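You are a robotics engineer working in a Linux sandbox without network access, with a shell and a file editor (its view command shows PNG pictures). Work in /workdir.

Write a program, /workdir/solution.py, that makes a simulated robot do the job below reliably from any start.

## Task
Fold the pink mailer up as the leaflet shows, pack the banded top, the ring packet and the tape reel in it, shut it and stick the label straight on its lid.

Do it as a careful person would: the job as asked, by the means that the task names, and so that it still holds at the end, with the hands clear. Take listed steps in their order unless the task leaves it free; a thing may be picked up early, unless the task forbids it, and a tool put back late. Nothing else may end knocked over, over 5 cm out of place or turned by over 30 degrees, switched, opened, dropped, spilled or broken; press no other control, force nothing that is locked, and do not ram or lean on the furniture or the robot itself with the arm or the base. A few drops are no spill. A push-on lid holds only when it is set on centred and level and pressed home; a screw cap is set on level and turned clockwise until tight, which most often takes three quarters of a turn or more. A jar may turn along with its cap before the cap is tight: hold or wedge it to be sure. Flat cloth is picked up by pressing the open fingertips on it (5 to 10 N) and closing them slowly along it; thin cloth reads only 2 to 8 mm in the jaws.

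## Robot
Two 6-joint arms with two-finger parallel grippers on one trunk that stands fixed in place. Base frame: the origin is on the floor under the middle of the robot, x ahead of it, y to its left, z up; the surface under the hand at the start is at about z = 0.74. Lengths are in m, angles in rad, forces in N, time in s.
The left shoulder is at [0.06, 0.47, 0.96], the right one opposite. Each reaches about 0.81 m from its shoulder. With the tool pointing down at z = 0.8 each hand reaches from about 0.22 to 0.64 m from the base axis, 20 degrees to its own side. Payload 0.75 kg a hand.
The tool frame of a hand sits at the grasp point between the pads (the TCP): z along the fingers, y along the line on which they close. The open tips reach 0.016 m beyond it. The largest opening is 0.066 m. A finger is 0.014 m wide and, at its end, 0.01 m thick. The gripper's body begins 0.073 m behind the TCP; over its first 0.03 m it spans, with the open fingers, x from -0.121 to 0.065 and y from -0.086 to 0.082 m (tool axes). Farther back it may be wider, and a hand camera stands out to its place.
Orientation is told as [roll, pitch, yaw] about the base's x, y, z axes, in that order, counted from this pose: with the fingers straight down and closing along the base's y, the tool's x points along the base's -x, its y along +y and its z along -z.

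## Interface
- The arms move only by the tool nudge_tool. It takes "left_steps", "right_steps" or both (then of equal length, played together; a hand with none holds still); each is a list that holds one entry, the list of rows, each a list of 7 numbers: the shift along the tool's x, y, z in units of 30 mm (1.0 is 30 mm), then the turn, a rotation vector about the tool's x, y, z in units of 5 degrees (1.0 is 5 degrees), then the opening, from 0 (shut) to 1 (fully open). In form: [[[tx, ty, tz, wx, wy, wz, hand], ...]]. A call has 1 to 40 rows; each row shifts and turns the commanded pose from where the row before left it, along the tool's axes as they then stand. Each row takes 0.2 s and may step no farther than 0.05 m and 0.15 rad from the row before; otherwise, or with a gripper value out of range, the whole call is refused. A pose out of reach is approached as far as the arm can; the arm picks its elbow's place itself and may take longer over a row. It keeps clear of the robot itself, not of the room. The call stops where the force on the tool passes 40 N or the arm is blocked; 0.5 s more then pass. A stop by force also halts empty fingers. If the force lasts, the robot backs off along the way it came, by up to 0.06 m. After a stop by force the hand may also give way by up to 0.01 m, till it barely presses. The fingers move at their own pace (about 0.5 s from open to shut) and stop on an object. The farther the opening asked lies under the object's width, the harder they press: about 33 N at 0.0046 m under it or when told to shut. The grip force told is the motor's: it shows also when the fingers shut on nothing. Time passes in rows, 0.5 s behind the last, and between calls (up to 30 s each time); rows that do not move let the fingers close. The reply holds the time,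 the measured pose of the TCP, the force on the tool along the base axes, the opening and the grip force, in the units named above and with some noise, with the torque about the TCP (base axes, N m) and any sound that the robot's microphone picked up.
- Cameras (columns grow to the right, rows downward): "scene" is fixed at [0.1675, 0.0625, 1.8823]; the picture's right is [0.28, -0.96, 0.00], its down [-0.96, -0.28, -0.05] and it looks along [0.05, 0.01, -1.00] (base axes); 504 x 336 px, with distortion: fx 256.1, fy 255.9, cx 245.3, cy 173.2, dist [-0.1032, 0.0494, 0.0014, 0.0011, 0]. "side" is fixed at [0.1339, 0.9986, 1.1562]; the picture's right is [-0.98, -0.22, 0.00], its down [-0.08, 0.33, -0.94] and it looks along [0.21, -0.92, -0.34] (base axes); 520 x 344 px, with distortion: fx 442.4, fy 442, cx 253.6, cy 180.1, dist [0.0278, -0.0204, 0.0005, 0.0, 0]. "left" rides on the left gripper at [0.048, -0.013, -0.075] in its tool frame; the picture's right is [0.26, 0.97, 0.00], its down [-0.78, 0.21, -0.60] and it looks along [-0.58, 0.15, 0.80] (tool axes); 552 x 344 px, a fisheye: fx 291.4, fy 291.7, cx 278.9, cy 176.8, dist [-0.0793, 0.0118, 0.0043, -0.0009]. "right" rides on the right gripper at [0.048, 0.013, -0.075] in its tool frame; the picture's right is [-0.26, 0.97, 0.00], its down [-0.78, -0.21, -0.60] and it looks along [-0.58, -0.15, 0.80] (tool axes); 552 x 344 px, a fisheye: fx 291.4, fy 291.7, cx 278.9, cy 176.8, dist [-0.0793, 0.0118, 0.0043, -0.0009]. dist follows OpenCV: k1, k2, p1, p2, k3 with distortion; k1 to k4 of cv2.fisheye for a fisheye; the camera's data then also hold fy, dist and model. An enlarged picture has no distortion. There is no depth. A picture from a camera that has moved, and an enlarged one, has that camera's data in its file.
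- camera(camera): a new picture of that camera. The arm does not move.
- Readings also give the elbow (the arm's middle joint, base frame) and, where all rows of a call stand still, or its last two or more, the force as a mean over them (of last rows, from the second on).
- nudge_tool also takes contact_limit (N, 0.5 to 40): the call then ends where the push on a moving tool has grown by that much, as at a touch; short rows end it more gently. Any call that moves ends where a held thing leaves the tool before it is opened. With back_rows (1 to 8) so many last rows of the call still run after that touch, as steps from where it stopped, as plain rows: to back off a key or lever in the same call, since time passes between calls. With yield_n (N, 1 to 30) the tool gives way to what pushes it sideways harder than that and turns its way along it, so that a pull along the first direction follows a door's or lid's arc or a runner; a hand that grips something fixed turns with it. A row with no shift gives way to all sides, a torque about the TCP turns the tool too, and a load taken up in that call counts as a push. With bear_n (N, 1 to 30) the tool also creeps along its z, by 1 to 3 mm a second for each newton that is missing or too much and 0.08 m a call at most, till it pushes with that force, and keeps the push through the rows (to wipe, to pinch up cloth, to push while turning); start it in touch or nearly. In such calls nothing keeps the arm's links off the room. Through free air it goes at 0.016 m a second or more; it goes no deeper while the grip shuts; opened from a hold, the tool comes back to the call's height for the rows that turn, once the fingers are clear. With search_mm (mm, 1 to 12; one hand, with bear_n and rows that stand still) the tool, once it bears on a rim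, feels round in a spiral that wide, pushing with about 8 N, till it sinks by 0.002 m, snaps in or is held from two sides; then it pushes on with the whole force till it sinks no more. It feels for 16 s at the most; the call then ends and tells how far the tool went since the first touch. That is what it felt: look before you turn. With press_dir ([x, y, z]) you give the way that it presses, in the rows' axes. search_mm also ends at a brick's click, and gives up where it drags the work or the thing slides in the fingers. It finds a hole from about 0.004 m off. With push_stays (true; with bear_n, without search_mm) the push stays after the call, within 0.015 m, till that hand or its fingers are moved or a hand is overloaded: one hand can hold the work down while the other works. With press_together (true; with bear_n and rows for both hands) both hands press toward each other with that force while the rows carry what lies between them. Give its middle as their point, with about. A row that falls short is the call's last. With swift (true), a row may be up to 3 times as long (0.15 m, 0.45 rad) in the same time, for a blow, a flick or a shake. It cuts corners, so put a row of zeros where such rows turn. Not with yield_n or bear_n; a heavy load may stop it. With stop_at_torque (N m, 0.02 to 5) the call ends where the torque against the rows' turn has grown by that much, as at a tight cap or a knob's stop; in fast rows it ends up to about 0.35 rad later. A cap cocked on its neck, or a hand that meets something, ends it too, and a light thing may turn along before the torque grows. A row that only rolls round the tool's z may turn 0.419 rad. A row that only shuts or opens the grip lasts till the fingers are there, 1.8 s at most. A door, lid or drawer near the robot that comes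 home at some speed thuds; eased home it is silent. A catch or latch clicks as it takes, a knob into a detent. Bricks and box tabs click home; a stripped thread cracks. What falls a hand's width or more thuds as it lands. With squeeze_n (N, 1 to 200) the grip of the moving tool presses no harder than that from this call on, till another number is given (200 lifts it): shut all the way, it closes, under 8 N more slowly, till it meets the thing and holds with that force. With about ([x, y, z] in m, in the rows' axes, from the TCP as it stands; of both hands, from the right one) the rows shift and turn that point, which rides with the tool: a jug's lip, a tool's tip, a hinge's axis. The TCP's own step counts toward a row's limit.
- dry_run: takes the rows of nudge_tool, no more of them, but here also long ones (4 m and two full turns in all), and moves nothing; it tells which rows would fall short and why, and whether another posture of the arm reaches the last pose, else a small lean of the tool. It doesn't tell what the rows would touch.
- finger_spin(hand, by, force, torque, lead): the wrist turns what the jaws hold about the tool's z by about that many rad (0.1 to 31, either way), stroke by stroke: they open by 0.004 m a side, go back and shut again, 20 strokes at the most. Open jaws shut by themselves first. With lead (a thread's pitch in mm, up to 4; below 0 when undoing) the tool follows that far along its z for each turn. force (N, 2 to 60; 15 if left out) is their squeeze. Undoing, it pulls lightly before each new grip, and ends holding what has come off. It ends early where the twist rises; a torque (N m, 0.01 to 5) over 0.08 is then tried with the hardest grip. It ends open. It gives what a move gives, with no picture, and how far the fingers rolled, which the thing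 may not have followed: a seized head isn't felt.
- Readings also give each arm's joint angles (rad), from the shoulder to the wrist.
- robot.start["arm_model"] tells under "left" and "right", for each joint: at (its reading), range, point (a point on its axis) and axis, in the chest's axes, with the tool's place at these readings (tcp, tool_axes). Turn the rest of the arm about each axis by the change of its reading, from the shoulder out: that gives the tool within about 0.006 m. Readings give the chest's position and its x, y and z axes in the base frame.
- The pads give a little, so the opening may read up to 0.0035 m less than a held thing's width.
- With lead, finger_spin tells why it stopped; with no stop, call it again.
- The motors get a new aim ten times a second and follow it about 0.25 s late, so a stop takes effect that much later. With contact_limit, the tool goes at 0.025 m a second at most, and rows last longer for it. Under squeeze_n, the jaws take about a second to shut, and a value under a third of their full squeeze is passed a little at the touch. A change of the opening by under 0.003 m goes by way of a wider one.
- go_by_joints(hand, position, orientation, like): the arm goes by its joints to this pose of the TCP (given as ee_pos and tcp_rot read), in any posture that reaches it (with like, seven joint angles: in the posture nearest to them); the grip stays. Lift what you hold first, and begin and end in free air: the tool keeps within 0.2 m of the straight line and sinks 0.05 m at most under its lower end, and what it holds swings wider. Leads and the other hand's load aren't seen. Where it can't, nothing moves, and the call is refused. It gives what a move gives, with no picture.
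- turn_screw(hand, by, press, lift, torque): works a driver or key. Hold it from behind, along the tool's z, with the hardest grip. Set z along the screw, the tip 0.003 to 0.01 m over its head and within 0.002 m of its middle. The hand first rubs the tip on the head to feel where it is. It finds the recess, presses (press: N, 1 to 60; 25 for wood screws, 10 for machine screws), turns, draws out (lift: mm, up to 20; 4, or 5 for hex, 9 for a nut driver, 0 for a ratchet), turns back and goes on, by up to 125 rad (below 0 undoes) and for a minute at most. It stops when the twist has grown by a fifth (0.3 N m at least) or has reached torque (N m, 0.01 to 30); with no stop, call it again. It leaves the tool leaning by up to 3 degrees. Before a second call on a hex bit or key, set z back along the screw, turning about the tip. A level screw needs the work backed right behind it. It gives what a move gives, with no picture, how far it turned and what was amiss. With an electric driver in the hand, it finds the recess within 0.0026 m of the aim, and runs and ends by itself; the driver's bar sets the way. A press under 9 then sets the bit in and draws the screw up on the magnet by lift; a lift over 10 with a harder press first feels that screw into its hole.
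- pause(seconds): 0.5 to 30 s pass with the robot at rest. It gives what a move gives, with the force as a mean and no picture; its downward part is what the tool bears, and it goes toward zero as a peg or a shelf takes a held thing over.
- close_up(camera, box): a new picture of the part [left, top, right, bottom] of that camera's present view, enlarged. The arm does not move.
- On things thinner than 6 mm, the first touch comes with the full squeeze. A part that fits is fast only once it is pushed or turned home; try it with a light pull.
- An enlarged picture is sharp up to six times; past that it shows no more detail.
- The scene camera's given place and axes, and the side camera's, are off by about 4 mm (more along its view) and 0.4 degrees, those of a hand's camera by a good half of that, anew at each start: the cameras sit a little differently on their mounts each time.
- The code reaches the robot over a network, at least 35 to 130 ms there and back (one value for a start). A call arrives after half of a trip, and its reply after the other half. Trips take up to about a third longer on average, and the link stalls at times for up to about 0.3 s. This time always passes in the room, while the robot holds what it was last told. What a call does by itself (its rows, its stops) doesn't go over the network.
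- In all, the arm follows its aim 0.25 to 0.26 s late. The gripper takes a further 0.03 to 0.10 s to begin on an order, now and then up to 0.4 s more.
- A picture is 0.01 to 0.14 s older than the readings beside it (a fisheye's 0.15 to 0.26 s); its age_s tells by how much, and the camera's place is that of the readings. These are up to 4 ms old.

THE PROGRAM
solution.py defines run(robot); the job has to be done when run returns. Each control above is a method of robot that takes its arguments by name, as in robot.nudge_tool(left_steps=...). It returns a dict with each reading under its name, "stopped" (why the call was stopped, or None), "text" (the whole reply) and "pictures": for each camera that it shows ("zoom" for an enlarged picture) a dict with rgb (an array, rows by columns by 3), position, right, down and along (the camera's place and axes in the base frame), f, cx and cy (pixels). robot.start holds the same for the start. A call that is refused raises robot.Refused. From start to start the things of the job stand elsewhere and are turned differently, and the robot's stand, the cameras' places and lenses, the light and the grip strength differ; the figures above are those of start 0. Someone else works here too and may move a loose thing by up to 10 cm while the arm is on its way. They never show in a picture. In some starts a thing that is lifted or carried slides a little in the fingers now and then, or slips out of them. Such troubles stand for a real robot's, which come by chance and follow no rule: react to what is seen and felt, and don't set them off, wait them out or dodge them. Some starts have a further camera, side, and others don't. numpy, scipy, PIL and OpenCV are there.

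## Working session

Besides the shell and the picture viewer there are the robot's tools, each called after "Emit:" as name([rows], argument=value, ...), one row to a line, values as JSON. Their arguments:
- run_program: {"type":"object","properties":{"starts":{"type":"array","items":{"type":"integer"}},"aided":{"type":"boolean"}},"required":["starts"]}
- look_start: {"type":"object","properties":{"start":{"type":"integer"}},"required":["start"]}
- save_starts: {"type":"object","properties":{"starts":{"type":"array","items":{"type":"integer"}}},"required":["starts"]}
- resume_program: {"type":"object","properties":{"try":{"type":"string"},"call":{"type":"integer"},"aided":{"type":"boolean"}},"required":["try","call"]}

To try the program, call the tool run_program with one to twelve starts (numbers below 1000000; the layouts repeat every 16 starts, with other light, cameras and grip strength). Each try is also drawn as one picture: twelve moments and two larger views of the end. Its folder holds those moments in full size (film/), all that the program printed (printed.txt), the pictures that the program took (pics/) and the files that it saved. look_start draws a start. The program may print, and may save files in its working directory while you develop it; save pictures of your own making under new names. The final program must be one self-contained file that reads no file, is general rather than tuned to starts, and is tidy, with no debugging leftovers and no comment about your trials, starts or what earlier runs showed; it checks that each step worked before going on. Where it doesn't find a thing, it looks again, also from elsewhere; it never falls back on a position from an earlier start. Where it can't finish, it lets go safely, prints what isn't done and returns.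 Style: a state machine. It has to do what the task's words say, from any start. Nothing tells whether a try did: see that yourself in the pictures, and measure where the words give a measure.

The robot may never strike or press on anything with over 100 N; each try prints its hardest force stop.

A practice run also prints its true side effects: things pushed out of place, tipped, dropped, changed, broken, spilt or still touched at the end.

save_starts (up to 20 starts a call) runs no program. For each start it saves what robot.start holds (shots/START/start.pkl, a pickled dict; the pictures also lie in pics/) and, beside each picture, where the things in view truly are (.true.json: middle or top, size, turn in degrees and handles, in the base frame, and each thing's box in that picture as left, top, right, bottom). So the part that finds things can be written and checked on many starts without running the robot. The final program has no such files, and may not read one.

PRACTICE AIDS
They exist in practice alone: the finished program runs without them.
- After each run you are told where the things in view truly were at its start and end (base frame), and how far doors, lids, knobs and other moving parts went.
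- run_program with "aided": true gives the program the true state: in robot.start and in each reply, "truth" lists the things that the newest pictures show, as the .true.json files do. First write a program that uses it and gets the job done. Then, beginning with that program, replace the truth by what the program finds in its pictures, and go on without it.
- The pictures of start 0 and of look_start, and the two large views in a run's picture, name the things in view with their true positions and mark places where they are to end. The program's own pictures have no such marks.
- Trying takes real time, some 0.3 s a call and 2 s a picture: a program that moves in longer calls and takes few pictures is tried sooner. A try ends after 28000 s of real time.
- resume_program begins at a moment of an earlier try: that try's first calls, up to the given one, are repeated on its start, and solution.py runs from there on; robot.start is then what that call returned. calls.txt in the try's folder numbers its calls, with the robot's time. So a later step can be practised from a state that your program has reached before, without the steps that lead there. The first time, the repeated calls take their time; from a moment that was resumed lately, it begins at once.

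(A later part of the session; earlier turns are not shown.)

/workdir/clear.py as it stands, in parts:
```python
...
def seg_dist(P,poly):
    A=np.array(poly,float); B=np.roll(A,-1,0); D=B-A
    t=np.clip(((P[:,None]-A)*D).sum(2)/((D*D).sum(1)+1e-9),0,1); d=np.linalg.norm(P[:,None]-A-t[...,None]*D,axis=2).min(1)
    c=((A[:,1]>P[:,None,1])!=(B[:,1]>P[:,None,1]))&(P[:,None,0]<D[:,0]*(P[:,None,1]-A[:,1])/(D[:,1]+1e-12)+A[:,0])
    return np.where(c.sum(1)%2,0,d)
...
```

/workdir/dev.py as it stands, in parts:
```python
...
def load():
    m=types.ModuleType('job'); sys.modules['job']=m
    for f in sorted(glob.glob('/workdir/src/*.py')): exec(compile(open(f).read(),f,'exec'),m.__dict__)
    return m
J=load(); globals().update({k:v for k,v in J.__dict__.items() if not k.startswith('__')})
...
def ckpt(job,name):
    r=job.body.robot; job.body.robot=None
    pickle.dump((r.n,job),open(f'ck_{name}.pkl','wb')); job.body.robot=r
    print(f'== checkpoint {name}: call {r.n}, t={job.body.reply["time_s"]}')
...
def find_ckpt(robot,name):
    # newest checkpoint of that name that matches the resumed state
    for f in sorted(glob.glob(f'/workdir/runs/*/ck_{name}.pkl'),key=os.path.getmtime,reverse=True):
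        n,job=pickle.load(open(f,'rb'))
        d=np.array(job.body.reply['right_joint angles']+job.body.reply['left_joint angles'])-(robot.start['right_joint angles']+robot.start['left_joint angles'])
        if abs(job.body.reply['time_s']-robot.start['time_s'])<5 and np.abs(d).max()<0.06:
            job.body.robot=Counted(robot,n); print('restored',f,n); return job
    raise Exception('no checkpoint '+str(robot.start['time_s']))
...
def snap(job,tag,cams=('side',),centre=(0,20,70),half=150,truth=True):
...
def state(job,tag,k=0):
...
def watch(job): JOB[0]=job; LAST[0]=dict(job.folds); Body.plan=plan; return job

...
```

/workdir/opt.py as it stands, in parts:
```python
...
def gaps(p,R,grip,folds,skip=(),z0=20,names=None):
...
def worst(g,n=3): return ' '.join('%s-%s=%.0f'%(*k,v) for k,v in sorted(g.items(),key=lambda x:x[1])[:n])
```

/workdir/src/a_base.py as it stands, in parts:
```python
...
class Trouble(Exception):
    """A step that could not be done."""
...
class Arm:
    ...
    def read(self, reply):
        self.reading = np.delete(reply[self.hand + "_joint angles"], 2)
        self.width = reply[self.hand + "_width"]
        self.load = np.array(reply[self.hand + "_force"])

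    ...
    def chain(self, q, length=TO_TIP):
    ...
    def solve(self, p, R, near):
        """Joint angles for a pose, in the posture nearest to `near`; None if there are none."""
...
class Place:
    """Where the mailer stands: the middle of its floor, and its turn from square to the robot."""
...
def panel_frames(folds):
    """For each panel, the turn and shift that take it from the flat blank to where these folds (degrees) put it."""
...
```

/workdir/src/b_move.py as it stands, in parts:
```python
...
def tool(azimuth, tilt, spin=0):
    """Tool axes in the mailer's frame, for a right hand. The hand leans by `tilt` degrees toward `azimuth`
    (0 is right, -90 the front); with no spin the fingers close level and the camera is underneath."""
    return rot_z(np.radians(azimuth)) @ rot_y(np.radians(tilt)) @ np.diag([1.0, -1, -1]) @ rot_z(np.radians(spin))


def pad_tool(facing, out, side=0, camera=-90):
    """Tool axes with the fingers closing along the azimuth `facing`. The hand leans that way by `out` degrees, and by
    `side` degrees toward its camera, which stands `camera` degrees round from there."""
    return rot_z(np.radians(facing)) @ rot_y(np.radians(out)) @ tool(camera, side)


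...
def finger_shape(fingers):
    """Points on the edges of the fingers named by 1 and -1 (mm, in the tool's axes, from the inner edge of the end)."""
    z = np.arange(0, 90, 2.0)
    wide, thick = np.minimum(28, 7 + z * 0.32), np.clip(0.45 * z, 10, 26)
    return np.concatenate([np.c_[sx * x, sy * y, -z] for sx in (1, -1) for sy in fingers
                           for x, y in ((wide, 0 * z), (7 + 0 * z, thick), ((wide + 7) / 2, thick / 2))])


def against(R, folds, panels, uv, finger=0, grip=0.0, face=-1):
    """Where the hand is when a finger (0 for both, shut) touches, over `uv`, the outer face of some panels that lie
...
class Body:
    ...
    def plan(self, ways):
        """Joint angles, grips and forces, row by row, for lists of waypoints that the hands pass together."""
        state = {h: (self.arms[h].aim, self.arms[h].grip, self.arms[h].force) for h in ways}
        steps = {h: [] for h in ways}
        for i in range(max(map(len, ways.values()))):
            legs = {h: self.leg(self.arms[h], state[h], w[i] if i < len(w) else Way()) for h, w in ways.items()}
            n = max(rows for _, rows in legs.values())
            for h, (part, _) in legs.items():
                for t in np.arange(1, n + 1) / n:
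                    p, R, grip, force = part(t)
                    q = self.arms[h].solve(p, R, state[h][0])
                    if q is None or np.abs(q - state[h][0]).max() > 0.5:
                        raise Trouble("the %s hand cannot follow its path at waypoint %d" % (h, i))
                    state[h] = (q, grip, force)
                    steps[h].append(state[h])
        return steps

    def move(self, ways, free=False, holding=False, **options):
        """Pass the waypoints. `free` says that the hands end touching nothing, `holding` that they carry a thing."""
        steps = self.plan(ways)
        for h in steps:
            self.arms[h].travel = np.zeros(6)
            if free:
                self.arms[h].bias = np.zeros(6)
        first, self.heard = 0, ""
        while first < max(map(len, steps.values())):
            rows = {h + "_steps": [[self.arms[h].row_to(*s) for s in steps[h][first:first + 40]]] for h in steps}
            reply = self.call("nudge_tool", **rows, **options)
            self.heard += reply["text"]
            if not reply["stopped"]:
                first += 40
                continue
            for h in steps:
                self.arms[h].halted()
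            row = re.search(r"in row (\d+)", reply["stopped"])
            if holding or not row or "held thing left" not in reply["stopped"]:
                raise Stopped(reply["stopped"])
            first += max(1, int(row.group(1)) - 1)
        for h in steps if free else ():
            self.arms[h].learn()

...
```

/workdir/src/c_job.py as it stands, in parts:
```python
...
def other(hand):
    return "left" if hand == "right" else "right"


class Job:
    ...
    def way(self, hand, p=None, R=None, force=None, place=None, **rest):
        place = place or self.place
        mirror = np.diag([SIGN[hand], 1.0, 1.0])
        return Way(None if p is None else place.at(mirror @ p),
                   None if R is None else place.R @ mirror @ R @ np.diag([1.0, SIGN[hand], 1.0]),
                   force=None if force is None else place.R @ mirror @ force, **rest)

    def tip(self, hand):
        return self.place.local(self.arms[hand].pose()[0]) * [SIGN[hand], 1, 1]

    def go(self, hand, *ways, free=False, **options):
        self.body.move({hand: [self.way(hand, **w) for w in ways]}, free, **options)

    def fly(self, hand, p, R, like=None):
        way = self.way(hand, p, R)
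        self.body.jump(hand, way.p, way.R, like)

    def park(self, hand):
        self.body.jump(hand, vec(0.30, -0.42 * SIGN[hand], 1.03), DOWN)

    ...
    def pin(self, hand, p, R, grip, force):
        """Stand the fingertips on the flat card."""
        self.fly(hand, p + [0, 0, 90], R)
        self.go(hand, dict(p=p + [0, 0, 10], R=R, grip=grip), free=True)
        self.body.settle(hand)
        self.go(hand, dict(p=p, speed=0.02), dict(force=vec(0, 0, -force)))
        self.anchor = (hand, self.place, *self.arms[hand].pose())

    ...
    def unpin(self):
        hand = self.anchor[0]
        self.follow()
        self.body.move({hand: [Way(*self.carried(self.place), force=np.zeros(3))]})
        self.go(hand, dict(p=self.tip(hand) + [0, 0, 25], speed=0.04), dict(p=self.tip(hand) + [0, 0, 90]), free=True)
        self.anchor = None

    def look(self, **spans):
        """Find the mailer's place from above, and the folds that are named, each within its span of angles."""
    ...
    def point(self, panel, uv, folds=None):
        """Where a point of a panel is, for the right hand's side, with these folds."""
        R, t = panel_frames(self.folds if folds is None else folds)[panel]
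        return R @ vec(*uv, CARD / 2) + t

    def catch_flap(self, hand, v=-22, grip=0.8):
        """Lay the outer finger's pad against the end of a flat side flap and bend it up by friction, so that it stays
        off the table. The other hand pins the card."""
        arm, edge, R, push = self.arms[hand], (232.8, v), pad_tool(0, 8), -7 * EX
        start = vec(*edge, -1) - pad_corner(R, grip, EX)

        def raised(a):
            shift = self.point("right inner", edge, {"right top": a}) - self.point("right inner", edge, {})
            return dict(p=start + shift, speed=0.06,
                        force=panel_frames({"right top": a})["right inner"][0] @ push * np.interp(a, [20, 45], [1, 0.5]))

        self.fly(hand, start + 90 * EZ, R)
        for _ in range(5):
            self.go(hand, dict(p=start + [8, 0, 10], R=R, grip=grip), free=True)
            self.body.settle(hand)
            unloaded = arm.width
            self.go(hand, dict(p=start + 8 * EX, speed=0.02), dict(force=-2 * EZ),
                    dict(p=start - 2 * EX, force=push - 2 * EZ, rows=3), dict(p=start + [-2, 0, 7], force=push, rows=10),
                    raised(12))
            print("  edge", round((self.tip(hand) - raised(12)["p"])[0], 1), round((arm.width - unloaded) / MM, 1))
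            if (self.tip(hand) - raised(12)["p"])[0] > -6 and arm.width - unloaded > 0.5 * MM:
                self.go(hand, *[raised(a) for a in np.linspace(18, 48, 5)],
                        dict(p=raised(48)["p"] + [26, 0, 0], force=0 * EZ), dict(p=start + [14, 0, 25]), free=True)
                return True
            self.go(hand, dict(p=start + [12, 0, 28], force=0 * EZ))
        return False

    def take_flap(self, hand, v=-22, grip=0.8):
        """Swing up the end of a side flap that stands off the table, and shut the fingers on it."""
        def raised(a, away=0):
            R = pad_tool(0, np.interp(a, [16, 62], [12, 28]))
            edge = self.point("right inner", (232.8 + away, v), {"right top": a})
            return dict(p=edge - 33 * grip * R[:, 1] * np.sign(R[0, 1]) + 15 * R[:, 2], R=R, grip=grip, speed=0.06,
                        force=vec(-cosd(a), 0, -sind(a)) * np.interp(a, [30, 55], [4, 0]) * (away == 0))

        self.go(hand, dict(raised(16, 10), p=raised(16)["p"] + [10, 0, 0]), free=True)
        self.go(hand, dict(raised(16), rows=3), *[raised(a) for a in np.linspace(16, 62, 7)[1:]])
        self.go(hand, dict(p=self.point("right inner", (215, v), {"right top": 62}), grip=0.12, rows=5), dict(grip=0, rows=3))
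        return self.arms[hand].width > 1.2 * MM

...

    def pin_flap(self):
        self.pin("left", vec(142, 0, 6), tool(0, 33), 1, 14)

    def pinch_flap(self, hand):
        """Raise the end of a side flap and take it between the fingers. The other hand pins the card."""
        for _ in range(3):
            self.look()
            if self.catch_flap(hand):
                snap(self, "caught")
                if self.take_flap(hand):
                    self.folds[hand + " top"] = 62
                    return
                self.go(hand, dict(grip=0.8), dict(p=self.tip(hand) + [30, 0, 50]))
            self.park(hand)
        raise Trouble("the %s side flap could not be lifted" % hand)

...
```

View /workdir/v/a.png

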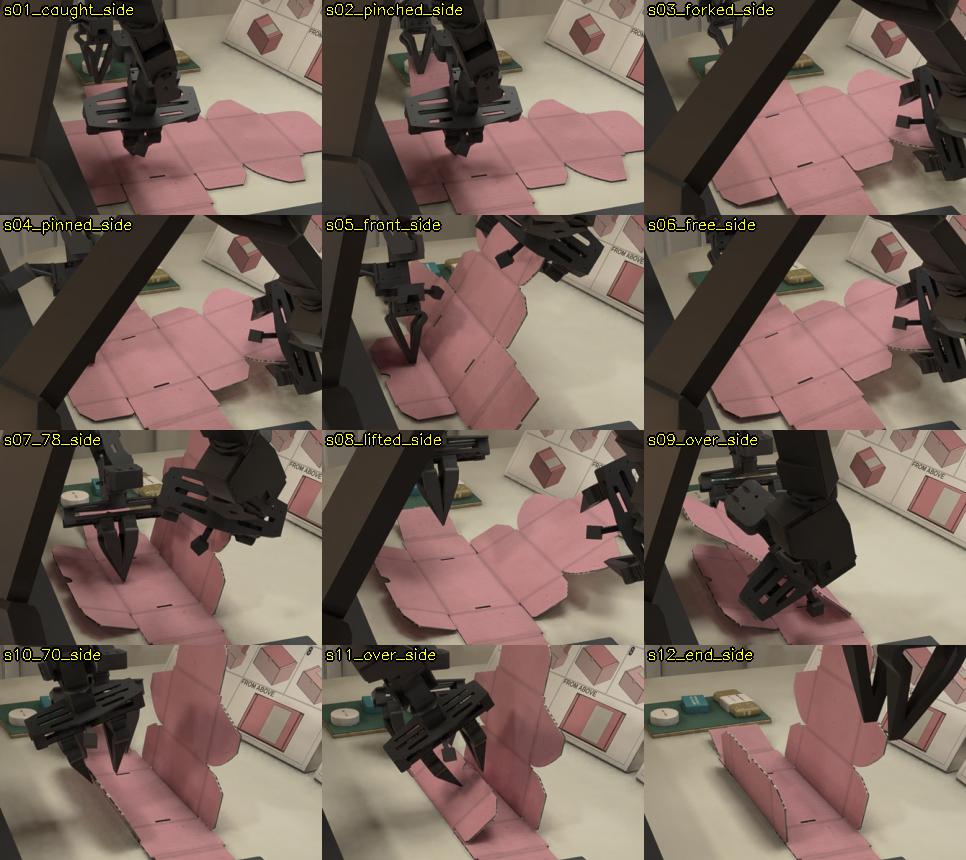

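```bash
cd /workdir; cat > t4.py <<'E'
from opt import *
import itertools
N=['front','back','lid','tuck','right wing','right front ear','right back ear']
for wall,otherfold in (('back',0),('front',60)):
  s=1 if wall=='back' else -1
  o='right %s ear'%('front' if wall=='back' else 'back'); me='right %s ear'%wall
  for a in (0,40,80,115):
    res=[]
    for az,tilt,cam in itertools.product(range(-50,41,15),(30,40,50),range(-30,121,30)):
        R=tool(az,tilt,az-cam); G={}
        F={'back':81,'front':81,me:a,o:otherfold}
        p=against(R,F,[me],(113,s*62))
        for lean in (78,86):
            g=gaps(p,R,0,dict(F,back=lean,front=lean),skip=[('fing',me)]+([('fing',o)] if otherfold else []),names=N)
            for k,v in g.items(): G[k]=min(G.get(k,99),v)
            if min(G.values())<5: break
        G.pop(('fing','table'))
        if min(G.values())<5: continue
        Rn,t=panel_frames(F)[me]; P=J.finger_shape([1,-1])@R.T+p; X=(P-t)@Rn
        ov=seg_dist(X[:,:2],PANELS[me][3])==0
        h=P[ov][np.argmax(X[ov,2])][2] if ov.any() else 99
        res.append((min(min(G.values()),20)-0.3*max(0,h-25),az,tilt,cam,round(h),np.round(p),worst(G,1)))
    res.sort(key=lambda r:-r[0]); print(wall,a,len(res))
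    for r in res[:9]: print('    %.0f'%r[0],*r[1:])
E
time python t4.py
```

```text
back 0 15
    13 25 50 30 17 [113.  64.  12.] brk-right wing=13
    12 10 50 0 19 [113.  63.  12.] cam-table=12
    12 40 50 30 19 [113.  63.  12.] cam-table=12
    12 -5 50 0 29 [113.  66.  12.] cam-table=13
    11 25 50 60 12 [113.  63.  12.] rail-table=11
    11 40 50 60 15 [113.  63.  12.] cam-table=11
    10 25 50 0 11 [113.  62.  12.] cam-table=10
    10 10 50 30 14 [113.  64.  12.] cam-table=10
    10 -5 50 30 21 [113.  67.  12.] rail-table=10
back 40 20
    17 -5 50 0 21 [113.  40.  16.] cam-table=17
    16 -20 50 -30 23 [113.  39.  16.] cam-table=16
    14 10 50 0 23 [113.  39.  16.] brk-right wing=14
    14 -5 50 -30 24 [112.  39.  16.] cam-table=14
    14 -20 50 0 18 [114.  40.  16.] cam-table=14
    13 -20 40 0 18 [114.  40.  16.] rail-right wing=13
    12 -35 50 0 24 [114.  40.  16.] rail-right front ear=12
    11 10 50 -30 25 [112.  38.  16.] rail-table=12
    11 10 50 30 19 [112.  38.  16.] rail-right wing=11
back 80 21
    17 -20 50 -30 26 [96. 21. 19.] brk-right wing=17
    17 -35 40 -30 23 [98. 21. 19.] rail-right front ear=17
    13 -5 50 0 24 [94. 20. 19.] rail-right wing=13
    12 -50 40 60 23 [98. 21. 19.] fing-right front ear=12
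    12 -35 50 -30 24 [97. 21. 19.] rail-right front ear=12
    11 -20 50 0 21 [95. 20. 19.] rail-right wing=11
    10 -50 40 90 20 [98. 21. 19.] fing-right front ear=10
    9 -35 40 60 25 [98. 21. 19.] rail-right wing=9
    9 -20 40 -30 25 [97. 21. 19.] brk-right wing=9
back 115 4
    7 -20 50 -30 26 [71. 19. 19.] rail-right front ear=7
    7 -50 30 90 26 [76. 17. 20.] cam-right wing=7
    5 -35 40 90 27 [75. 17. 20.] cam-right wing=6
    4 -35 50 90 29 [74. 18. 19.] fing-right front ear=5
front 0 99
    20 -50 30 -30 17 [113. -64.  12.] fing-front=29
    20 -50 30 0 14 [113. -62.  12.] fing-front=28
    20 -50 30 30 16 [113. -64.  12.] fing-front=30
    20 -50 30 60 18 [113. -63.  12.] fing-front=30
    20 -50 30 120 15 [113. -63.  12.] fing-front=30
    20 -50 40 -30 19 [113. -63.  12.] cam-table=30
    20 -50 40 0 15 [113. -62.  12.] rail-table=24
    20 -50 40 30 18 [113. -64.  12.] rail-table=21
    20 -50 40 60 20 [113. -62.  12.] rail-table=20
front 40 76
    20 -50 30 -30 21 [112. -38.  16.] fing-front=28
    20 -50 30 0 22 [113. -40.  16.] fing-front=27
    20 -50 30 30 22 [113. -39.  16.] fing-front=28
    20 -50 30 60 22 [113. -39.  16.] fing-front=28
    20 -50 30 90 22 [113. -39.  16.] fing-front=27
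    20 -50 30 120 21 [111. -37.  16.] fing-front=25
    20 -50 40 -30 23 [112. -37.  16.] fing-front=29
    20 -50 40 0 24 [113. -39.  16.] rail-table=28
    20 -50 40 30 23 [112. -38.  16.] rail-table=25
front 80 64
    20 -35 30 60 24 [ 98. -21.  19.] fing-front=21
    20 -35 40 -30 23 [ 96. -21.  19.] fing-front=21
    20 -35 40 60 25 [ 97. -21.  19.] fing-front=22
    20 -35 50 -30 24 [ 95. -21.  19.] cam-table=20
    20 -20 30 60 24 [ 97. -21.  19.] fing-front=23
    20 -20 30 90 25 [ 97. -21.  19.] fing-front=23
    20 -20 40 -30 25 [ 95. -21.  19.] fing-front=24
    20 -35 40 120 26 [ 97. -21.  19.] fing-front=23
    20 -20 40 60 26 [ 96. -21.  19.] fing-front=24
front 115 35
    14 -20 40 90 24 [ 77. -17.  20.] fing-front=14
    14 -20 50 -30 26 [ 76. -17.  20.] fing-front=14
    14 -20 50 0 22 [ 76. -17.  20.] fing-front=14
    13 -20 30 90 23 [ 77. -16.  20.] fing-front=13
    12 -20 40 -30 25 [ 77. -17.  20.] fing-front=12
    11 -5 50 -30 28 [ 75. -17.  20.] brk-right wing=12
    11 -20 40 120 20 [ 75. -17.  20.] fing-front=11
    10 -20 40 60 27 [ 76. -17.  20.] fing-front=10
    10 -20 50 30 17 [ 74. -18.  19.] rail-table=10
real	0m5.940s
user	0m5.846s
sys	0m0.128s
```

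```bash
cd /workdir; cat >> dev.py <<'E'

# ---- offline rehearsal: the arms follow their aims exactly, nothing is seen
class Mock:
    n=0; truth={}
def rehearse(path,place=None):
    n,job=pickle.load(open(path,'rb')); b=job.body; b.robot=Mock()
    if place is not None: job.place=place
    def call(name,**a):
        b.robot.n+=1
        if name=='go_by_joints': b.arms[a['hand']].reading=np.delete(a['like'],2)
        if name=='nudge_tool':
            for h,arm in b.arms.items():
                if h+'_steps' in a:
                    arm.reading=arm.aim-arm.offset; arm.width=max(arm.grip*0.066+np.linalg.norm(arm.force)*0.0002,0.002)
                    m=np.minimum(arm.aim-arm.LOW,arm.HIGH-arm.aim); d=np.linalg.norm(arm.chain(arm.aim)[2][3]-arm.shoulder)
                    if m.min()<0.15 or d>0.58 or abs(arm.aim[4])<0.2: print('  [%d] %s q'%(b.robot.n,h),np.round(arm.aim,2),'reach %.3f'%d)
        return dict(stopped=None,text='click')
    b.call=call; job.look=lambda **k:None
    J.snap=lambda job,tag,*a,**k:state(job,tag)
    for a in b.arms.values(): a.learn=lambda:None
    return watch(job)
E
python - <<'E'
s=open('/workdir/src/c_job.py').read()
s=s.replace('''    def pin_flap(self):
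        self.pin("left", vec(142, 0, 6), tool(0, 33), 1, 14)
''','''    def pin_flap(self, hand="left"):
        self.pin(hand, vec(142, 0, 6), tool(0, 33), 1, 14)
''')
s=s.replace('def catch_flap(self, hand, v=-22, grip=0.8):','def catch_flap(self, hand, camera, v=-22, grip=0.8):').replace('(232.8, v), pad_tool(0, 8), -7 * EX','(232.8, v), pad_tool(0, 8, 0, camera), -7 * EX')
s=s.replace('def take_flap(self, hand, v=-22, grip=0.8):','def take_flap(self, hand, camera, v=-22, grip=0.8):').replace('R = pad_tool(0, np.interp(a, [16, 62], [12, 28]))','R = pad_tool(0, np.interp(a, [16, 62], [12, 28]), 0, camera)')
s=s.replace('def pinch_flap(self, hand):','def pinch_flap(self, hand, camera=-90):').replace('self.catch_flap(hand)','self.catch_flap(hand, camera)').replace('self.take_flap(hand)','self.take_flap(hand, camera)')
s+='''
    # -- the ears and the side walls

    def fold_ear(self, hand, wall, angle=116):
        """Push an ear in with the shut fingers, low down, so that its wall stays as it stands."""
        ear = wall + " ear"

        def push(a):
            R = tool(np.interp(a, [0, 80], [10, -20]) if wall == "back" else -20, 50, 10)
            uv = (113, 62 if wall == "back" else -62)
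            return dict(p=against(R, {**self.folds, "right " + ear: a}, ["right " + ear], uv), R=R, grip=0, speed=0.06)

        entry, last = push(0), push(angle)
        aside = entry["p"] + [0, 12 if wall == "back" else -12, 0]
        if self.tip(hand)[2] > 150:
            self.fly(hand, aside + [70, 0, 60], entry["R"])
        self.go(hand, dict(entry, p=aside + [45, 0, 25], speed=0.1), dict(entry, p=aside), free=True)
        self.folds[hand + " " + ear] = angle
        self.go(hand, *[push(a) for a in np.linspace(0, angle, 9)], dict(rows=5), free=True)
        snap(self, "ear")
        self.folds[hand + " " + ear] = 60
        self.go(hand, push(60), dict(p=push(60)["p"] + [45, 0, 25]), free=True)

    def fold_ears(self, hand):
        self.pin_flap(other(hand))
        self.look(back=(60, 100), front=(60, 100))
        for wall in ("back", "front"):
            self.fold_ear(hand, wall)
        self.park(hand)

    def raise_side(self, hand):
        """Take a side flap by its end and stand it upright, which leaves it standing half way."""
        def held(outer, top):
            folds = {"right outer": outer, "right top": top / 2, "right inner": top / 2}
            return dict(p=self.point("right inner", (215, -22), folds), R=pad_tool(0, 90 - outer - top, 0, 90), speed=0.06)

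        self.pinch_flap(hand, 90)
        self.folds.update({hand + " outer": 88, hand + " top": 8, hand + " inner": 8, hand + " front ear": 88, hand + " back ear": 88})
        self.go(hand, *[held(*x) for x in np.linspace((10, 52), (88, 16), 8)[1:]], dict(rows=5))
        snap(self, "upright")
        self.folds.update({hand + " outer": 45})
        self.go(hand, *[held(*x) for x in np.linspace((88, 16), (48, 22), 4)[1:]], dict(grip=0.5))
        self.go(hand, dict(p=self.tip(hand) + [25, 0, 45]), free=True)

    def roll_side(self, hand, v=-12):
        """With the lower finger on a side flap's outer wall, roll its inner wall over with the upper finger, then
        press the two together."""
        def die(u, w, lean, grip):
            R = pad_tool(0, lean, -5, 90)
            return dict(p=vec(u, v, w) - 33 * grip * R[:, 1] * np.sign(R[0, 1]), R=R, grip=grip, speed=0.05)

        self.go(hand, dict(die(215, 90, 50, 1), speed=0.1), dict(die(215, 36, 50, 1), speed=0.1), free=True)
        self.folds.update({hand + " outer": 90, hand + " top": 35, hand + " inner": 35})
        self.go(hand, die(130, 36, 50, 1), free=True)
        snap(self, "130")
        self.go(hand, die(86, 38, 50, 1), free=True)
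        snap(self, "86")
        self.folds.update({hand + " top": 65, hand + " inner": 65})
        self.go(hand, die(85, 40, 25, 0.9), free=True)
        snap(self, "25")
        self.go(hand, die(85, 36, 0, 0.65), free=True)
        snap(self, "0")
        self.folds.update({hand + " top": 90, hand + " inner": 90})
        self.go(hand, die(85, 24, 0, 0.35), dict(die(84.5, 22, 0, 0.14), rows=5), dict(grip=0, rows=4))
        snap(self, "shut")
        self.go(hand, dict(grip=0.5, rows=2), dict(p=self.tip(hand) + [0, -8, 90]), free=True)
'''
open('/workdir/src/c_job.py','w').write(s)
E
cat > r.py <<'E'
from dev import *
job=rehearse('runs/048_start5/ck_walls.pkl')
print(job.place.x,job.folds)
job.fold_ears('right'); job.unpin(); job.park('left')
job.fold_ears('left')
job.raise_side('left'); job.roll_side('left')
E
python r.py
```

```text
[0.413 0.016 0.014] {'left top': np.float64(19.162913088940513), 'front': np.float64(78.21677637093013), 'back': np.float64(81.54794881265927)}
  [6] near: r:fing-right back ear=2 r:rail-right front ear=5
[6] ear: L[-142 0 6] e[0 0 0] F[1 5 2] w69 R[71 19 19] e[0 0 0] F[ 0 1 -4] w2 
  [9] near: r:fing-right front ear=-1
[9] ear: L[-142 0 6] e[0 0 0] F[1 5 2] w69 R[ 75 -18 21] e[0 0 0] F[ 0 1 -4] w2 
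  [20] near: l:cam-left inner=-1 l:fing-left back ear=2 l:rail-left front ear=5
[20] ear: L[-71 19 19] e[0 0 0] F[1 5 2] w2 R[142 0 6] e[0 0 0] F[ 0 1 -4] w69 
  [21] near: l:cam-left inner=-1
  [23] near: l:fing-left front ear=-1 l:cam-left inner=2
[23] ear: L[-75 -18 21] e[0 0 0] F[1 5 2] w2 R[142 0 6] e[0 0 0] F[ 0 1 -4] w69 
  [24] near: l:cam-left inner=3
  [28] near: l:fing-left inner=5
  edge -0.0 1.4
[29] caught: L[-221 -22 29] e[0 0 0] F[1 5 2] w53 R[142 0 6] e[0 0 0] F[ 0 1 -4] w69 Traceback (most recent call last):
  File "/workdir/r.py", line 6, in <module>
    job.raise_side('left'); job.roll_side('left')
    ~~~~~~~~~~~~~~^^^^^^^^
  File "/workdir/src/c_job.py", line 368, in raise_side
    self.pinch_flap(hand, 90)
    ~~~~~~~~~~~~~~~^^^^^^^^^^
  File "/workdir/src/c_job.py", line 229, in pinch_flap
    if self.take_flap(hand, camera):
       ~~~~~~~~~~~~~~^^^^^^^^^^^^^^
  File "/workdir/src/c_job.py", line 214, in take_flap
    self.go(hand, dict(raised(16), rows=3), *[raised(a) for a in np.linspace(16, 62, 7)[1:]])
    ~~~~~~~^^^^^^^^^^^^^^^^^^^^^^^^^^^^^^^^^^^^^^^^^^^^^^^^^^^^^^^^^^^^^^^^^^^^^^^^^^^^^^^^^^
  File "/workdir/src/c_job.py", line 30, in go
    self.body.move({hand: [self.way(hand, **w) for w in ways]}, free, **options)
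    ~~~~~~~~~~~~~~^^^^^^^^^^^^^^^^^^^^^^^^^^^^^^^^^^^^^^^^^^^^^^^^^^^^^^^^^^^^^^
  File "/workdir/src/b_move.py", line 113, in move
    steps = self.plan(ways)
  File "/workdir/dev.py", line 69, in plan
    steps=_plan(self,ways); job=JOB[0]
  File "/workdir/src/b_move.py", line 106, in plan
    raise Trouble("the %s hand cannot follow its path at waypoint %d" % (h, i))
job.Trouble: the left hand cannot follow its path at waypoint 4
```

```bash
cd /workdir; cat > t5.py <<'E'
from dev import *
job=rehearse('runs/048_start5/ck_walls.pkl')
arm=job.arms['right']; arm.LOW=arm.LOW-9; arm.HIGH=arm.HIGH+9
for x,y in ((0.41,0.0),(0.35,0.0),(0.35,0.06),(0.41,-0.06)):
  job.place=Place(x,y,0); print(x,y)
  for name,p,lean in (('catch',(206,-22,0),8),('take',(180,-22,50),28),('up',(70,-22,200),-14),('up0',(85,-22,205),0),('die0',(190,-12,60),50),('die1',(65,-12,62),50),('die2',(72,-12,25),0)):
    s=''
    for cam in (90,-90):
      w=job.way('right',vec(*p),pad_tool(0,lean,0,cam))
      for near in (vec(1,.5,1.5,0,1,0),vec(1,.5,1.5,0,-5,0)):
        q=arm.solve(w.p,w.R,near)
        s+=' | '+('None' if q is None else str(np.round(q[3:],2)))
    print('  ',name,None if q is None else np.round(q[:3],2),s)
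E
python t5.py
```

```text
0.41 0.0
   catch [0.62 0.56 1.88]  | [ 0.19  0.63 -2.67] | [-2.95 -0.63  0.47] | [0.19 0.63 0.47] | [0.19 0.63 0.47]
   take [0.52 0.44 1.99]  | [-2.35 -0.61 -0.11] | [-2.35 -0.61 -0.11] | [ 0.79  0.61 -0.11] | [ 0.79  0.61 -0.11]
   up [0.94 0.82 0.66]  | [-0.15  1.86 -2.23] | [ 2.99 -1.86  0.92] | [-0.15  1.86  0.92] | [-0.15  1.86  0.92]
   up0 [0.87 0.55 1.11]  | [ 0.    1.49 -2.28] | [-3.14 -1.49  0.87] | [0.   1.49 0.87] | [0.   1.49 0.87]
   die0 [0.33 0.51 2.08]  | [1.39 0.83 2.32] | [-1.75 -0.83 -0.82] | [ 1.39  0.83 -0.82] | [ 1.39  0.83 -0.82]
   die1 [0.62 0.61 1.83]  | [-1.69 -0.68 -0.59] | [-1.69 -0.68 -0.59] | [ 1.45  0.68 -0.59] | [ 1.45  0.68 -0.59]
   die2 [0.87 0.81 1.26]  | [ 0.    1.07 -2.27] | [-3.14 -1.07  0.87] | [0.   1.07 0.87] | [0.   1.07 0.87]
0.35 0.0
   catch [0.72 0.46 2.08]  | [ 0.21  0.51 -2.61] | [-2.93 -0.51  0.54] | [0.21 0.51 0.54] | [0.21 0.51 0.54]
   take [0.61 0.33 2.19]  | [-2.22 -0.5  -0.18] | [-2.22 -0.5  -0.18] | [ 0.92  0.5  -0.18] | [ 0.92  0.5  -0.18]
   up [1.04 0.64 0.99]  | [-0.13  1.73 -2.11] | [ 3.02 -1.73  1.03] | [-0.13  1.73  1.03] | [-0.13  1.73  1.03]
   up0 [0.96 0.41 1.33]  | [ 0.    1.4  -2.18] | [-3.14 -1.4   0.96] | [0.   1.4  0.96] | [0.   1.4  0.96]
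   die0 [0.39 0.41 2.3 ]  | [1.57 0.79 2.15] | [-1.58 -0.79 -0.99] | [ 1.57  0.79 -0.99] | [-1.58 -0.79  2.15]
   die1 [0.71 0.52 2.03]  | [-1.47 -0.62 -0.77] | [-1.47 -0.62 -0.77] | [ 1.68  0.62 -0.77] | [ 1.68  0.62 -0.77]
   die2 [0.96 0.7  1.48]  | [ 0.    0.97 -2.18] | [-3.14 -0.97  0.96] | [0.   0.97 0.96] | [0.   0.97 0.96]
0.35 0.06
   catch [0.83 0.55 1.91]  | [ 0.17  0.59 -2.44] | [-2.97 -0.59  0.7 ] | [0.17 0.59 0.7 ] | [0.17 0.59 0.7 ]
   take [0.75 0.41 2.04]  | [-2.32 -0.49  0.05] | [-2.32 -0.49  0.05] | [0.83 0.49 0.05] | [0.83 0.49 0.05]
   up None  | None | None | None | None
   up0 [1.03 0.61 1.01]  | [ 0.    1.53 -2.11] | [-3.14 -1.53  1.03] | [0.   1.53 1.03] | [0.   1.53 1.03]
   die0 [0.56 0.46 2.19]  | [-1.49 -0.71 -0.91] | [-1.49 -0.71 -0.91] | [ 1.65  0.71 -0.91] | [-1.49 -0.71  2.24]
   die1 [0.82 0.6  1.85]  | [-1.51 -0.55 -0.6 ] | [-1.51 -0.55 -0.6 ] | [ 1.63  0.55 -0.6 ] | [ 1.63  0.55 -0.6 ]
   die2 [1.03 0.86 1.16]  | [ 0.    1.12 -2.12] | [-3.14 -1.12  1.03] | [0.   1.12 1.03] | [0.   1.12 1.03]
0.41 -0.06
   catch [0.49 0.49 2.02]  | [ 0.23  0.58 -2.84] | [-2.91 -0.58  0.3 ] | [0.23 0.58 0.3 ] | [0.23 0.58 0.3 ]
   take [0.37 0.38 2.09]  | [0.82 0.64 2.86] | [-2.33 -0.64 -0.29] | [ 0.82  0.64 -0.29] | [ 0.82  0.64 -0.29]
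   up [0.87 0.57 1.1 ]  | [-0.16  1.66 -2.27] | [ 2.99 -1.66  0.88] | [-0.16  1.66  0.88] | [-0.16  1.66  0.88]
   up0 [0.78 0.38 1.38]  | [ 0.    1.38 -2.36] | [-3.14 -1.38  0.78] | [0.   1.38 0.78] | [0.   1.38 0.78]
   die0 [0.16 0.48 2.13]  | [1.29 0.91 2.25] | [-1.85 -0.91 -0.89] | [ 1.29  0.91 -0.89] | [ 1.29  0.91 -0.89]
   die1 [0.49 0.55 1.97]  | [1.45 0.75 2.43] | [-1.69 -0.75 -0.71] | [ 1.45  0.75 -0.71] | [ 1.45  0.75 -0.71]
   die2 [0.79 0.68 1.52]  | [ 0.    0.95 -2.36] | [-3.14 -0.95  0.79] | [0.   0.95 0.79] | [0.   0.95 0.79]
```

```bash
cd /workdir; python - <<'E'
s=open('/workdir/src/c_job.py').read()
s=s.replace('def catch_flap(self, hand, camera, v','def catch_flap(self, hand, v').replace('pad_tool(0, 8, 0, camera)','pad_tool(0, 8)')
s=s.replace('def take_flap(self, hand, camera, v','def take_flap(self, hand, v').replace('[12, 28]), 0, camera)','[12, 28]))')
s=s.replace('def pinch_flap(self, hand, camera=-90):','def pinch_flap(self, hand):').replace('self.catch_flap(hand, camera)','self.catch_flap(hand)').replace('self.take_flap(hand, camera)','self.take_flap(hand)')
s=s.replace('R=pad_tool(0, 90 - outer - top, 0, 90)','R=pad_tool(0, 90 - outer - top)').replace('self.pinch_flap(hand, 90)','self.pinch_flap(hand)')
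s=s.replace('(88, 16)','(88, 4)').replace('R = pad_tool(0, lean, -5, 90)','R = pad_tool(0, lean, 20)').replace('def roll_side(self, hand, v=-12)','def roll_side(self, hand, v=-6)')
s=s.replace('''self.fly(hand, aside + [70, 0, 60], entry["R"])
        self.go(hand, dict(entry, p=aside + [45, 0, 25], speed=0.1)''','''self.fly(hand, aside + [60, 0, 70], entry["R"])
        self.go(hand, dict(entry, p=aside + [35, 0, 35], speed=0.1)''')
s=s.replace('dict(p=self.tip(hand) + [0, -8, 90])','dict(p=self.tip(hand) + [0, -25, 90])')
open('/workdir/src/c_job.py','w').write(s)
E
python r.py | tail -22
cat > solution.py <<'E'
import sys; sys.path.insert(0,'/workdir')
from dev import *
def run(robot):
    job=watch(find_ckpt(robot,'walls'))
    job.look()
    job.fold_ears('right'); job.unpin(); job.park('left')
    snap(job,'rears',('side','scene'))
    job.fold_ears('left')
    snap(job,'lears',('side','scene'))
    ckpt(job,'ears')
    job.raise_side('left')
    snap(job,'raised',('side','scene'))
    ckpt(job,'raised')
    job.roll_side('left')
    job.park('left')
    snap(job,'end',('side','scene'))
    ckpt(job,'left')
E
```

```text
[0.413 0.016 0.014] {'left top': np.float64(19.162913088940513), 'front': np.float64(78.21677637093013), 'back': np.float64(81.54794881265927)}
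  [6] near: r:fing-right back ear=2 r:rail-right front ear=5
[6] ear: L[-142 0 6] e[0 0 0] F[1 5 2] w69 R[71 19 19] e[0 0 0] F[ 0 1 -4] w2 
  [9] near: r:fing-right front ear=-1
[9] ear: L[-142 0 6] e[0 0 0] F[1 5 2] w69 R[ 75 -18 21] e[0 0 0] F[ 0 1 -4] w2 
  [20] near: l:cam-left inner=-1 l:fing-left back ear=2 l:rail-left front ear=5
[20] ear: L[-71 19 19] e[0 0 0] F[1 5 2] w2 R[142 0 6] e[0 0 0] F[ 0 1 -4] w69 
  [21] near: l:cam-left inner=-1
  [23] near: l:fing-left front ear=-1 l:cam-left inner=2
[23] ear: L[-75 -18 21] e[0 0 0] F[1 5 2] w2 R[142 0 6] e[0 0 0] F[ 0 1 -4] w69 
  [24] near: l:cam-left inner=3
  [28] near: l:fing-left inner=5
  edge -0.0 1.4
[29] caught: L[-221 -22 29] e[0 0 0] F[1 5 2] w53 R[142 0 6] e[0 0 0] F[ 0 1 -4] w69 
[33] upright: L[-84 -22 133] e[0 0 0] F[1 5 2] w2 R[142 0 6] e[0 0 0] F[ 0 1 -4] w69 
[37] 130: L[-109 -6 61] e[0 0 0] F[1 5 2] w66 R[142 0 6] e[0 0 0] F[ 0 1 -4] w69 
[38] 86: L[-65 -6 63] e[0 0 0] F[1 5 2] w66 R[142 0 6] e[0 0 0] F[ 0 1 -4] w69 Traceback (most recent call last):
  File "/workdir/r.py", line 6, in <module>
    job.raise_side('left'); job.roll_side('left')
                            ~~~~~~~~~~~~~^^^^^^^^
  File "/workdir/src/c_job.py", line 390, in roll_side
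    self.go(hand, die(85, 40, 25, 0.9), free=True)
    ~~~~~~~^^^^^^^^^^^^^^^^^^^^^^^^^^^^^^^^^^^^^^^
  File "/workdir/src/c_job.py", line 30, in go
    self.body.move({hand: [self.way(hand, **w) for w in ways]}, free, **options)
    ~~~~~~~~~~~~~~^^^^^^^^^^^^^^^^^^^^^^^^^^^^^^^^^^^^^^^^^^^^^^^^^^^^^^^^^^^^^^
  File "/workdir/src/b_move.py", line 113, in move
    steps = self.plan(ways)
  File "/workdir/dev.py", line 69, in plan
    steps=_plan(self,ways); job=JOB[0]
  File "/workdir/src/b_move.py", line 106, in plan
    raise Trouble("the %s hand cannot follow its path at waypoint %d" % (h, i))
job.Trouble: the left hand cannot follow its path at waypoint 0
```

```bash
cd /workdir; python - <<'E'
s=open('/workdir/src/b_move.py').read()
a=s.index('            n = max(rows for _, rows in legs.values())'); b=s.index('    def move(self')
s=s[:a]+'''            n = max(rows for _, rows in legs.values())
            for rows in (n, 2 * n, 4 * n):
                paths = {h: self.joint_path(self.arms[h], state[h][0], part, rows) for h, (part, _) in legs.items()}
                if all(paths.values()):
                    break
            else:
                raise Trouble("a hand cannot follow its path")
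            for h, path in paths.items():
                steps[h] += path
                state[h] = path[-1]
        return steps

    @staticmethod
    def joint_path(arm, q, part, rows):
        path = []
        for t in np.arange(1, rows + 1) / rows:
            p, R, grip, force = part(t)
            before, q = q, arm.solve(p, R, q)
            if q is None or np.abs(q - before).max() > 0.2:
                return None
            path.append((q, grip, force))
        return path

'''+s[b:]
open('/workdir/src/b_move.py','w').write(s)
s=open('/workdir/src/c_job.py').read()
s=s.replace('R = pad_tool(0, lean, 20)','R = pad_tool(0, lean, 12)').replace('def roll_side(self, hand, v=-6)','def roll_side(self, hand, v=-16)').replace('[0, -25, 90]','[0, -18, 90]')
open('/workdir/src/c_job.py','w').write(s)
E
python r.py | tail -12
```

```text
  [28] near: l:fing-left inner=5
  edge -0.0 1.4
[29] caught: L[-221 -22 29] e[0 0 0] F[1 5 2] w53 R[142 0 6] e[0 0 0] F[ 0 1 -4] w69 
[33] upright: L[-84 -22 133] e[0 0 0] F[1 5 2] w2 R[142 0 6] e[0 0 0] F[ 0 1 -4] w69 
[37] 130: L[-109 -16 61] e[0 0 0] F[1 5 2] w66 R[142 0 6] e[0 0 0] F[ 0 1 -4] w69 
[38] 86: L[-65 -16 63] e[0 0 0] F[1 5 2] w66 R[142 0 6] e[0 0 0] F[ 0 1 -4] w69 
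[39] 25: L[-58 -16 53] e[0 0 0] F[1 5 2] w59 R[142 0 6] e[0 0 0] F[ 0 1 -4] w69 
  [40] near: l:brk-tuck=-1 l:fing-left outer=0 l:fing-left top=1 l:fing-left front ear=2 l:brk-lid=4
[40] 0: L[-64 -16 36] e[0 0 0] F[1 5 2] w43 R[142 0 6] e[0 0 0] F[ 0 1 -4] w69 
  [41] near: l:fing-left inner=-1 l:fing-left front ear=-1 l:fing-left outer=-0 l:brk-tuck=-0 l:fing-left top=0 l:brk-lid=2 l:brk-left wing=2
[41] shut: L[-80 -16 22] e[0 0 0] F[1 5 2] w2 R[142 0 6] e[0 0 0] F[ 0 1 -4] w69 
  [42] near: l:brk-tuck=0 l:brk-lid=2 l:brk-left wing=2 l:fing-left inner=3 l:fing-left outer=4 l:fing-left top=4 l:fing-left front ear=6
```

Emit:
resume_program(try="048_start5", call=155, aided=true)

```text
start 5: the program crashed; ended at 295 s after 0 calls; force stops 1, the hardest at 40 N; side effects: none; picture: runs/049_start5/film.png
truly, at the start (base frame, m): pink mailer middle [0.334, 0.048, 0.741], turned -101.0 degrees; banded top middle [0.447, 0.372, 0.757], turned -83.0 degrees; pink mailer inside top [0.338, 0.047, 0.743], turned -101.0 degrees; ring packet middle [0.372, 0.389, 0.757], turned -95.0 degrees; tape reel middle [0.304, 0.341, 0.757], turned -87.0 degrees; label middle [0.325, -0.325, 0.815], turned -90.0 degrees; small green board middle [0.378, 0.369, 0.744], turned -87.0 degrees; pink mailer left inner wall middle [0.373, 0.243, 0.741], turned to 0.0 degrees (shut 90.0, open 0.0); pink mailer left wall top middle [0.365, 0.205, 0.741], turned to 0.0 degrees (shut 90.0, open 0.0); pink mailer right outer wall middle [0.31, -0.07, 0.741], turned to -0.0 degrees (shut 90.0, open 0.0); pink mailer right front ear middle [0.232, -0.035, 0.741], turned to -0.0 degrees (shut 90.0, open 0.0); pink mailer right wall top middle [0.302, -0.109,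 0.741], turned to 0.0 degrees (shut 90.0, open 0.0); pink mailer front wall middle [0.25, 0.065, 0.741], turned to -0.0 degrees (shut 90.0, open 0.0); pink mailer left outer wall middle [0.357, 0.166, 0.741], turned to -0.0 degrees (shut 90.0, open 0.0); pink mailer right back ear middle [0.396, -0.068, 0.741], turned to 0.0 degrees (shut 90.0, open 0.0); pink mailer right inner wall middle [0.295, -0.147, 0.741], turned to 0.0 degrees (shut 90.0, open 0.0)
truly, at the end (base frame, m): pink mailer middle [0.353, 0.016, 0.742], turned -94.0 degrees; banded top middle [0.447, 0.372, 0.757], turned -83.0 degrees; pink mailer inside top [0.357, 0.015, 0.743], turned -94.0 degrees; ring packet middle [0.372, 0.389, 0.757], turned -95.0 degrees; tape reel middle [0.304, 0.341, 0.757], turned -87.0 degrees; label middle [0.325, -0.325, 0.815], turned -90.0 degrees; label feeder middle [0.365, -0.325, 0.777], turned -90.0 degrees; small green board middle [0.378, 0.369, 0.744], turned -87.0 degrees; pink mailer left inner wall middle [0.367, 0.212, 0.758], turned to 10.2 degrees (shut 90.0, open 0.0); pink mailer right inner wall middle [0.338, -0.183, 0.742], turned to 0.1 degrees (shut 90.0, open 0.0); pink mailer left wall top middle [0.364, 0.175, 0.747], turned to 2.3 degrees (shut 90.0, open 0.0); skirt on a hanger middle [0.548, -0.725, 1.092], turned -178.0 degrees; pink mailer right wall top middle [0.341, -0.144, 0.742], turned to 0.0 degrees (shut 90.0, open 0.0); pink mailer left outer wall middle [0.361, 0.135, 0.744], turned to 4.0 degrees (shut 90.0, open 0.0); pink mailer left front ear middle [0.276, 0.123, 0.742], turned to 0.0 degrees (shut 90.0, open 0.0); pink mailer right outer wall middle [0.344, -0.104, 0.742], turned to -0.0 degrees (shut 90.0, open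 0.0)
truly, parts that move: pink mailer left inner wall turns from 90 (shut) to 0 (open) degrees: 0 at the start, 0 to 34.2 on the way, 10.2 at the end; pink mailer left wall top turns from 90 (shut) to 0 (open) degrees: 0 at the start, -3.4 to 15.1 on the way, 2.3 at the end; pink mailer right outer wall turns from 90 (shut) to 0 (open) degrees: -0 at the start, -0.1 to 2.2 on the way, -0 at the end; pink mailer right front ear turns from 90 (shut) to 0 (open) degrees: -0 at the start, -0 to 2.5 on the way, 1.1 at the end; pink mailer right wall top turns from 90 (shut) to 0 (open) degrees: 0 at the start, -0.1 to 0.5 on the way, 0 at the end; pink mailer front wall turns from 90 (shut) to 0 (open) degrees: -0 at the start, -0 to 0.6 on the way, 0 at the end; pink mailer left outer wall turns from 90 (shut) to 0 (open) degrees: -0 at the start, -0.1 to 20.2 on the way, 4 at the end; pink mailer right back ear turns from 90 (shut) to 0 (open) degrees: 0 at the start, 0 to 1.4 on the way, 1.1 at the end
Traceback (most recent call last):
  File "solution.py", line 4, in run
    job=watch(find_ckpt(robot,'walls'))
              ~~~~~~~~~^^^^^^^^^^^^^^^
  File "/workdir/dev.py", line 37, in find_ckpt
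    raise Exception('no checkpoint '+str(robot.start['time_s']))
Exception: no checkpoint 294.6
```

```bash
cd /workdir; ls runs/049_start5 runs/049_start5/film; cat runs/049_start5/calls.txt | sed -n '60,100p' | cut -c1-200; echo; sed -n '20,40p' runs/048_start5/log.txt
```

```text
runs/049_start5:
calls.txt
film
film.png
pics
printed.txt
solution.py

runs/049_start5/film:
00_73s.png
01_84s.png
02_99s.png
03_113s.png
04_127s.png
05_142s.png
06_150s.png
07_168s.png
08_208s.png
09_233s.png
10_260s.png
11_295s.png
60 82.7 s close_up
61 84.4 s go_by_joints
62 86.2 s nudge_tool
63 90.5 s nudge_tool
64 91.4 s nudge_tool
65 92.4 s nudge_tool
66 93.1 s nudge_tool
67 93.9 s nudge_tool
68 94.6 s nudge_tool
69 98.8 s nudge_tool
70 101.4 s nudge_tool
71 101.5 s camera
72 101.6 s close_up
73 102.6 s nudge_tool
74 105.0 s nudge_tool
75 112.5 s nudge_tool
76 112.6 s close_up
77 114.0 s nudge_tool
78 116.4 s nudge_tool
79 117.6 s nudge_tool
80 119.0 s nudge_tool
81 122.5 s go_by_joints
82 127.3 s nudge_tool
83 127.4 s close_up
84 129.8 s nudge_tool
85 132.3 s go_by_joints
86 134.2 s nudge_tool
87 134.9 s nudge_tool
88 135.7 s nudge_tool
89 137.3 s nudge_tool
90 137.3 s close_up
91 141.7 s nudge_tool
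92 141.7 s close_up
93 145.0 s nudge_tool
94 146.3 s nudge_tool
95 148.7 s nudge_tool
96 148.8 s close_up
97 150.4 s go_by_joints
98 152.2 s nudge_tool
99 153.0 s nudge_tool
100 154.9 s nudge_tool

75 nudge_tool t=108.5 l p[280 216 806] F[ 3 -3  1] w2.4 r p[283  20 760] F[-1  0 16] w0.0
77 nudge_tool t=110.0 l p[281 217 806] F[ 1 -1  1] w2.4 r p[284  21 761] F[-4 -5  6] w0.0
78 nudge_tool t=112.3 l p[280 217 806] F[ 2 -2  2] w2.4 r p[285  21 849] F[ 0  2 -6] w0.0
79 nudge_tool t=113.7 l p[269 214 822] F[ 5 -4 -3] w2.4 r p[285  21 850] F[ 0  1 -6] w0.0
80 nudge_tool t=115.1 l p[297 214 824] F[-4  4  2] w2.4 r p[285  21 851] F[ 0  0 -5] w0.0
81 go_by_joints t=118.6 l p[297 214 824] F[-4  2  0] w2.4 r p[ 428 -184  946] F[ 7  4 -4] w0.0
82 nudge_tool t=123.4 l p[299 214 824] F[-3  3  1] w2.4 r p[496 -35 790] F[-7 -6  4] w66.0
84 nudge_tool t=126.1 l p[313 252 880] F[ 1  0 -6] w39.5 r p[493 -31 789] F[-6 -4  2] w65.9
85 go_by_joints t=128.6 l p[259  67 849] F[-5  5  2] w39.5 r p[493 -31 789] F[-5 -4  2] w65.9
86 nudge_tool t=130.4 l p[258  62 769] F[1 0 3] w0.2 r p[493 -31 789] F[-5 -3  2] w65.9
87 nudge_tool t=131.2 l p[258  63 768] F[ 1 -2  4] w0.2 r p[493 -31 789] F[-5 -3  4] w65.9
88 nudge_tool t=131.9 l p[257  63 767] F[ 1 -1  3] w0.2 r p[493 -31 789] F[-4 -3  2] w65.9
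89 nudge_tool t=133.6 l p[258  62 757] F[ 2 -2  6] w0.2 r p[492 -30 789] F[-5 -3  1] w66.0
91 nudge_tool t=137.9 l p[257  64 757] F[-2  2  6] w0.2 r p[372 -37 942] F[ 8  4 -4] w66.0
93 nudge_tool t=141.2 l p[257  64 756] F[-1  2  6] w0.2 r p[490 -31 808] F[-7 -4  3] w65.9
94 nudge_tool t=142.6 l p[258  62 757] F[ 4 -6 -5] w0.2 r p[490 -32 808] F[-8 -3  3] w65.9
95 nudge_tool t=145.0 l p[264  59 855] F[ 0  0 -6] w0.2 r p[490 -31 808] F[-7 -4  4] w65.9
97 go_by_joints t=146.6 l p[299  44 848] F[-4  5  2] w0.2 r p[490 -31 808] F[-7 -4  2] w65.9
98 nudge_tool t=148.5 l p[301  39 769] F[-2  3  4] w0.2 r p[491 -31 808] F[-6 -3  3] w65.9
99 nudge_tool t=149.3 l p[300  40 767] F[-2  2  2] w0.2 r p[491 -31 808] F[-5 -3  2] w65.9
100 nudge_tool t=151.3 l p[302  38 758] F[-2  5 21] w0.2 r p[491 -32 807] F[-6 -3  1] w66.0
```

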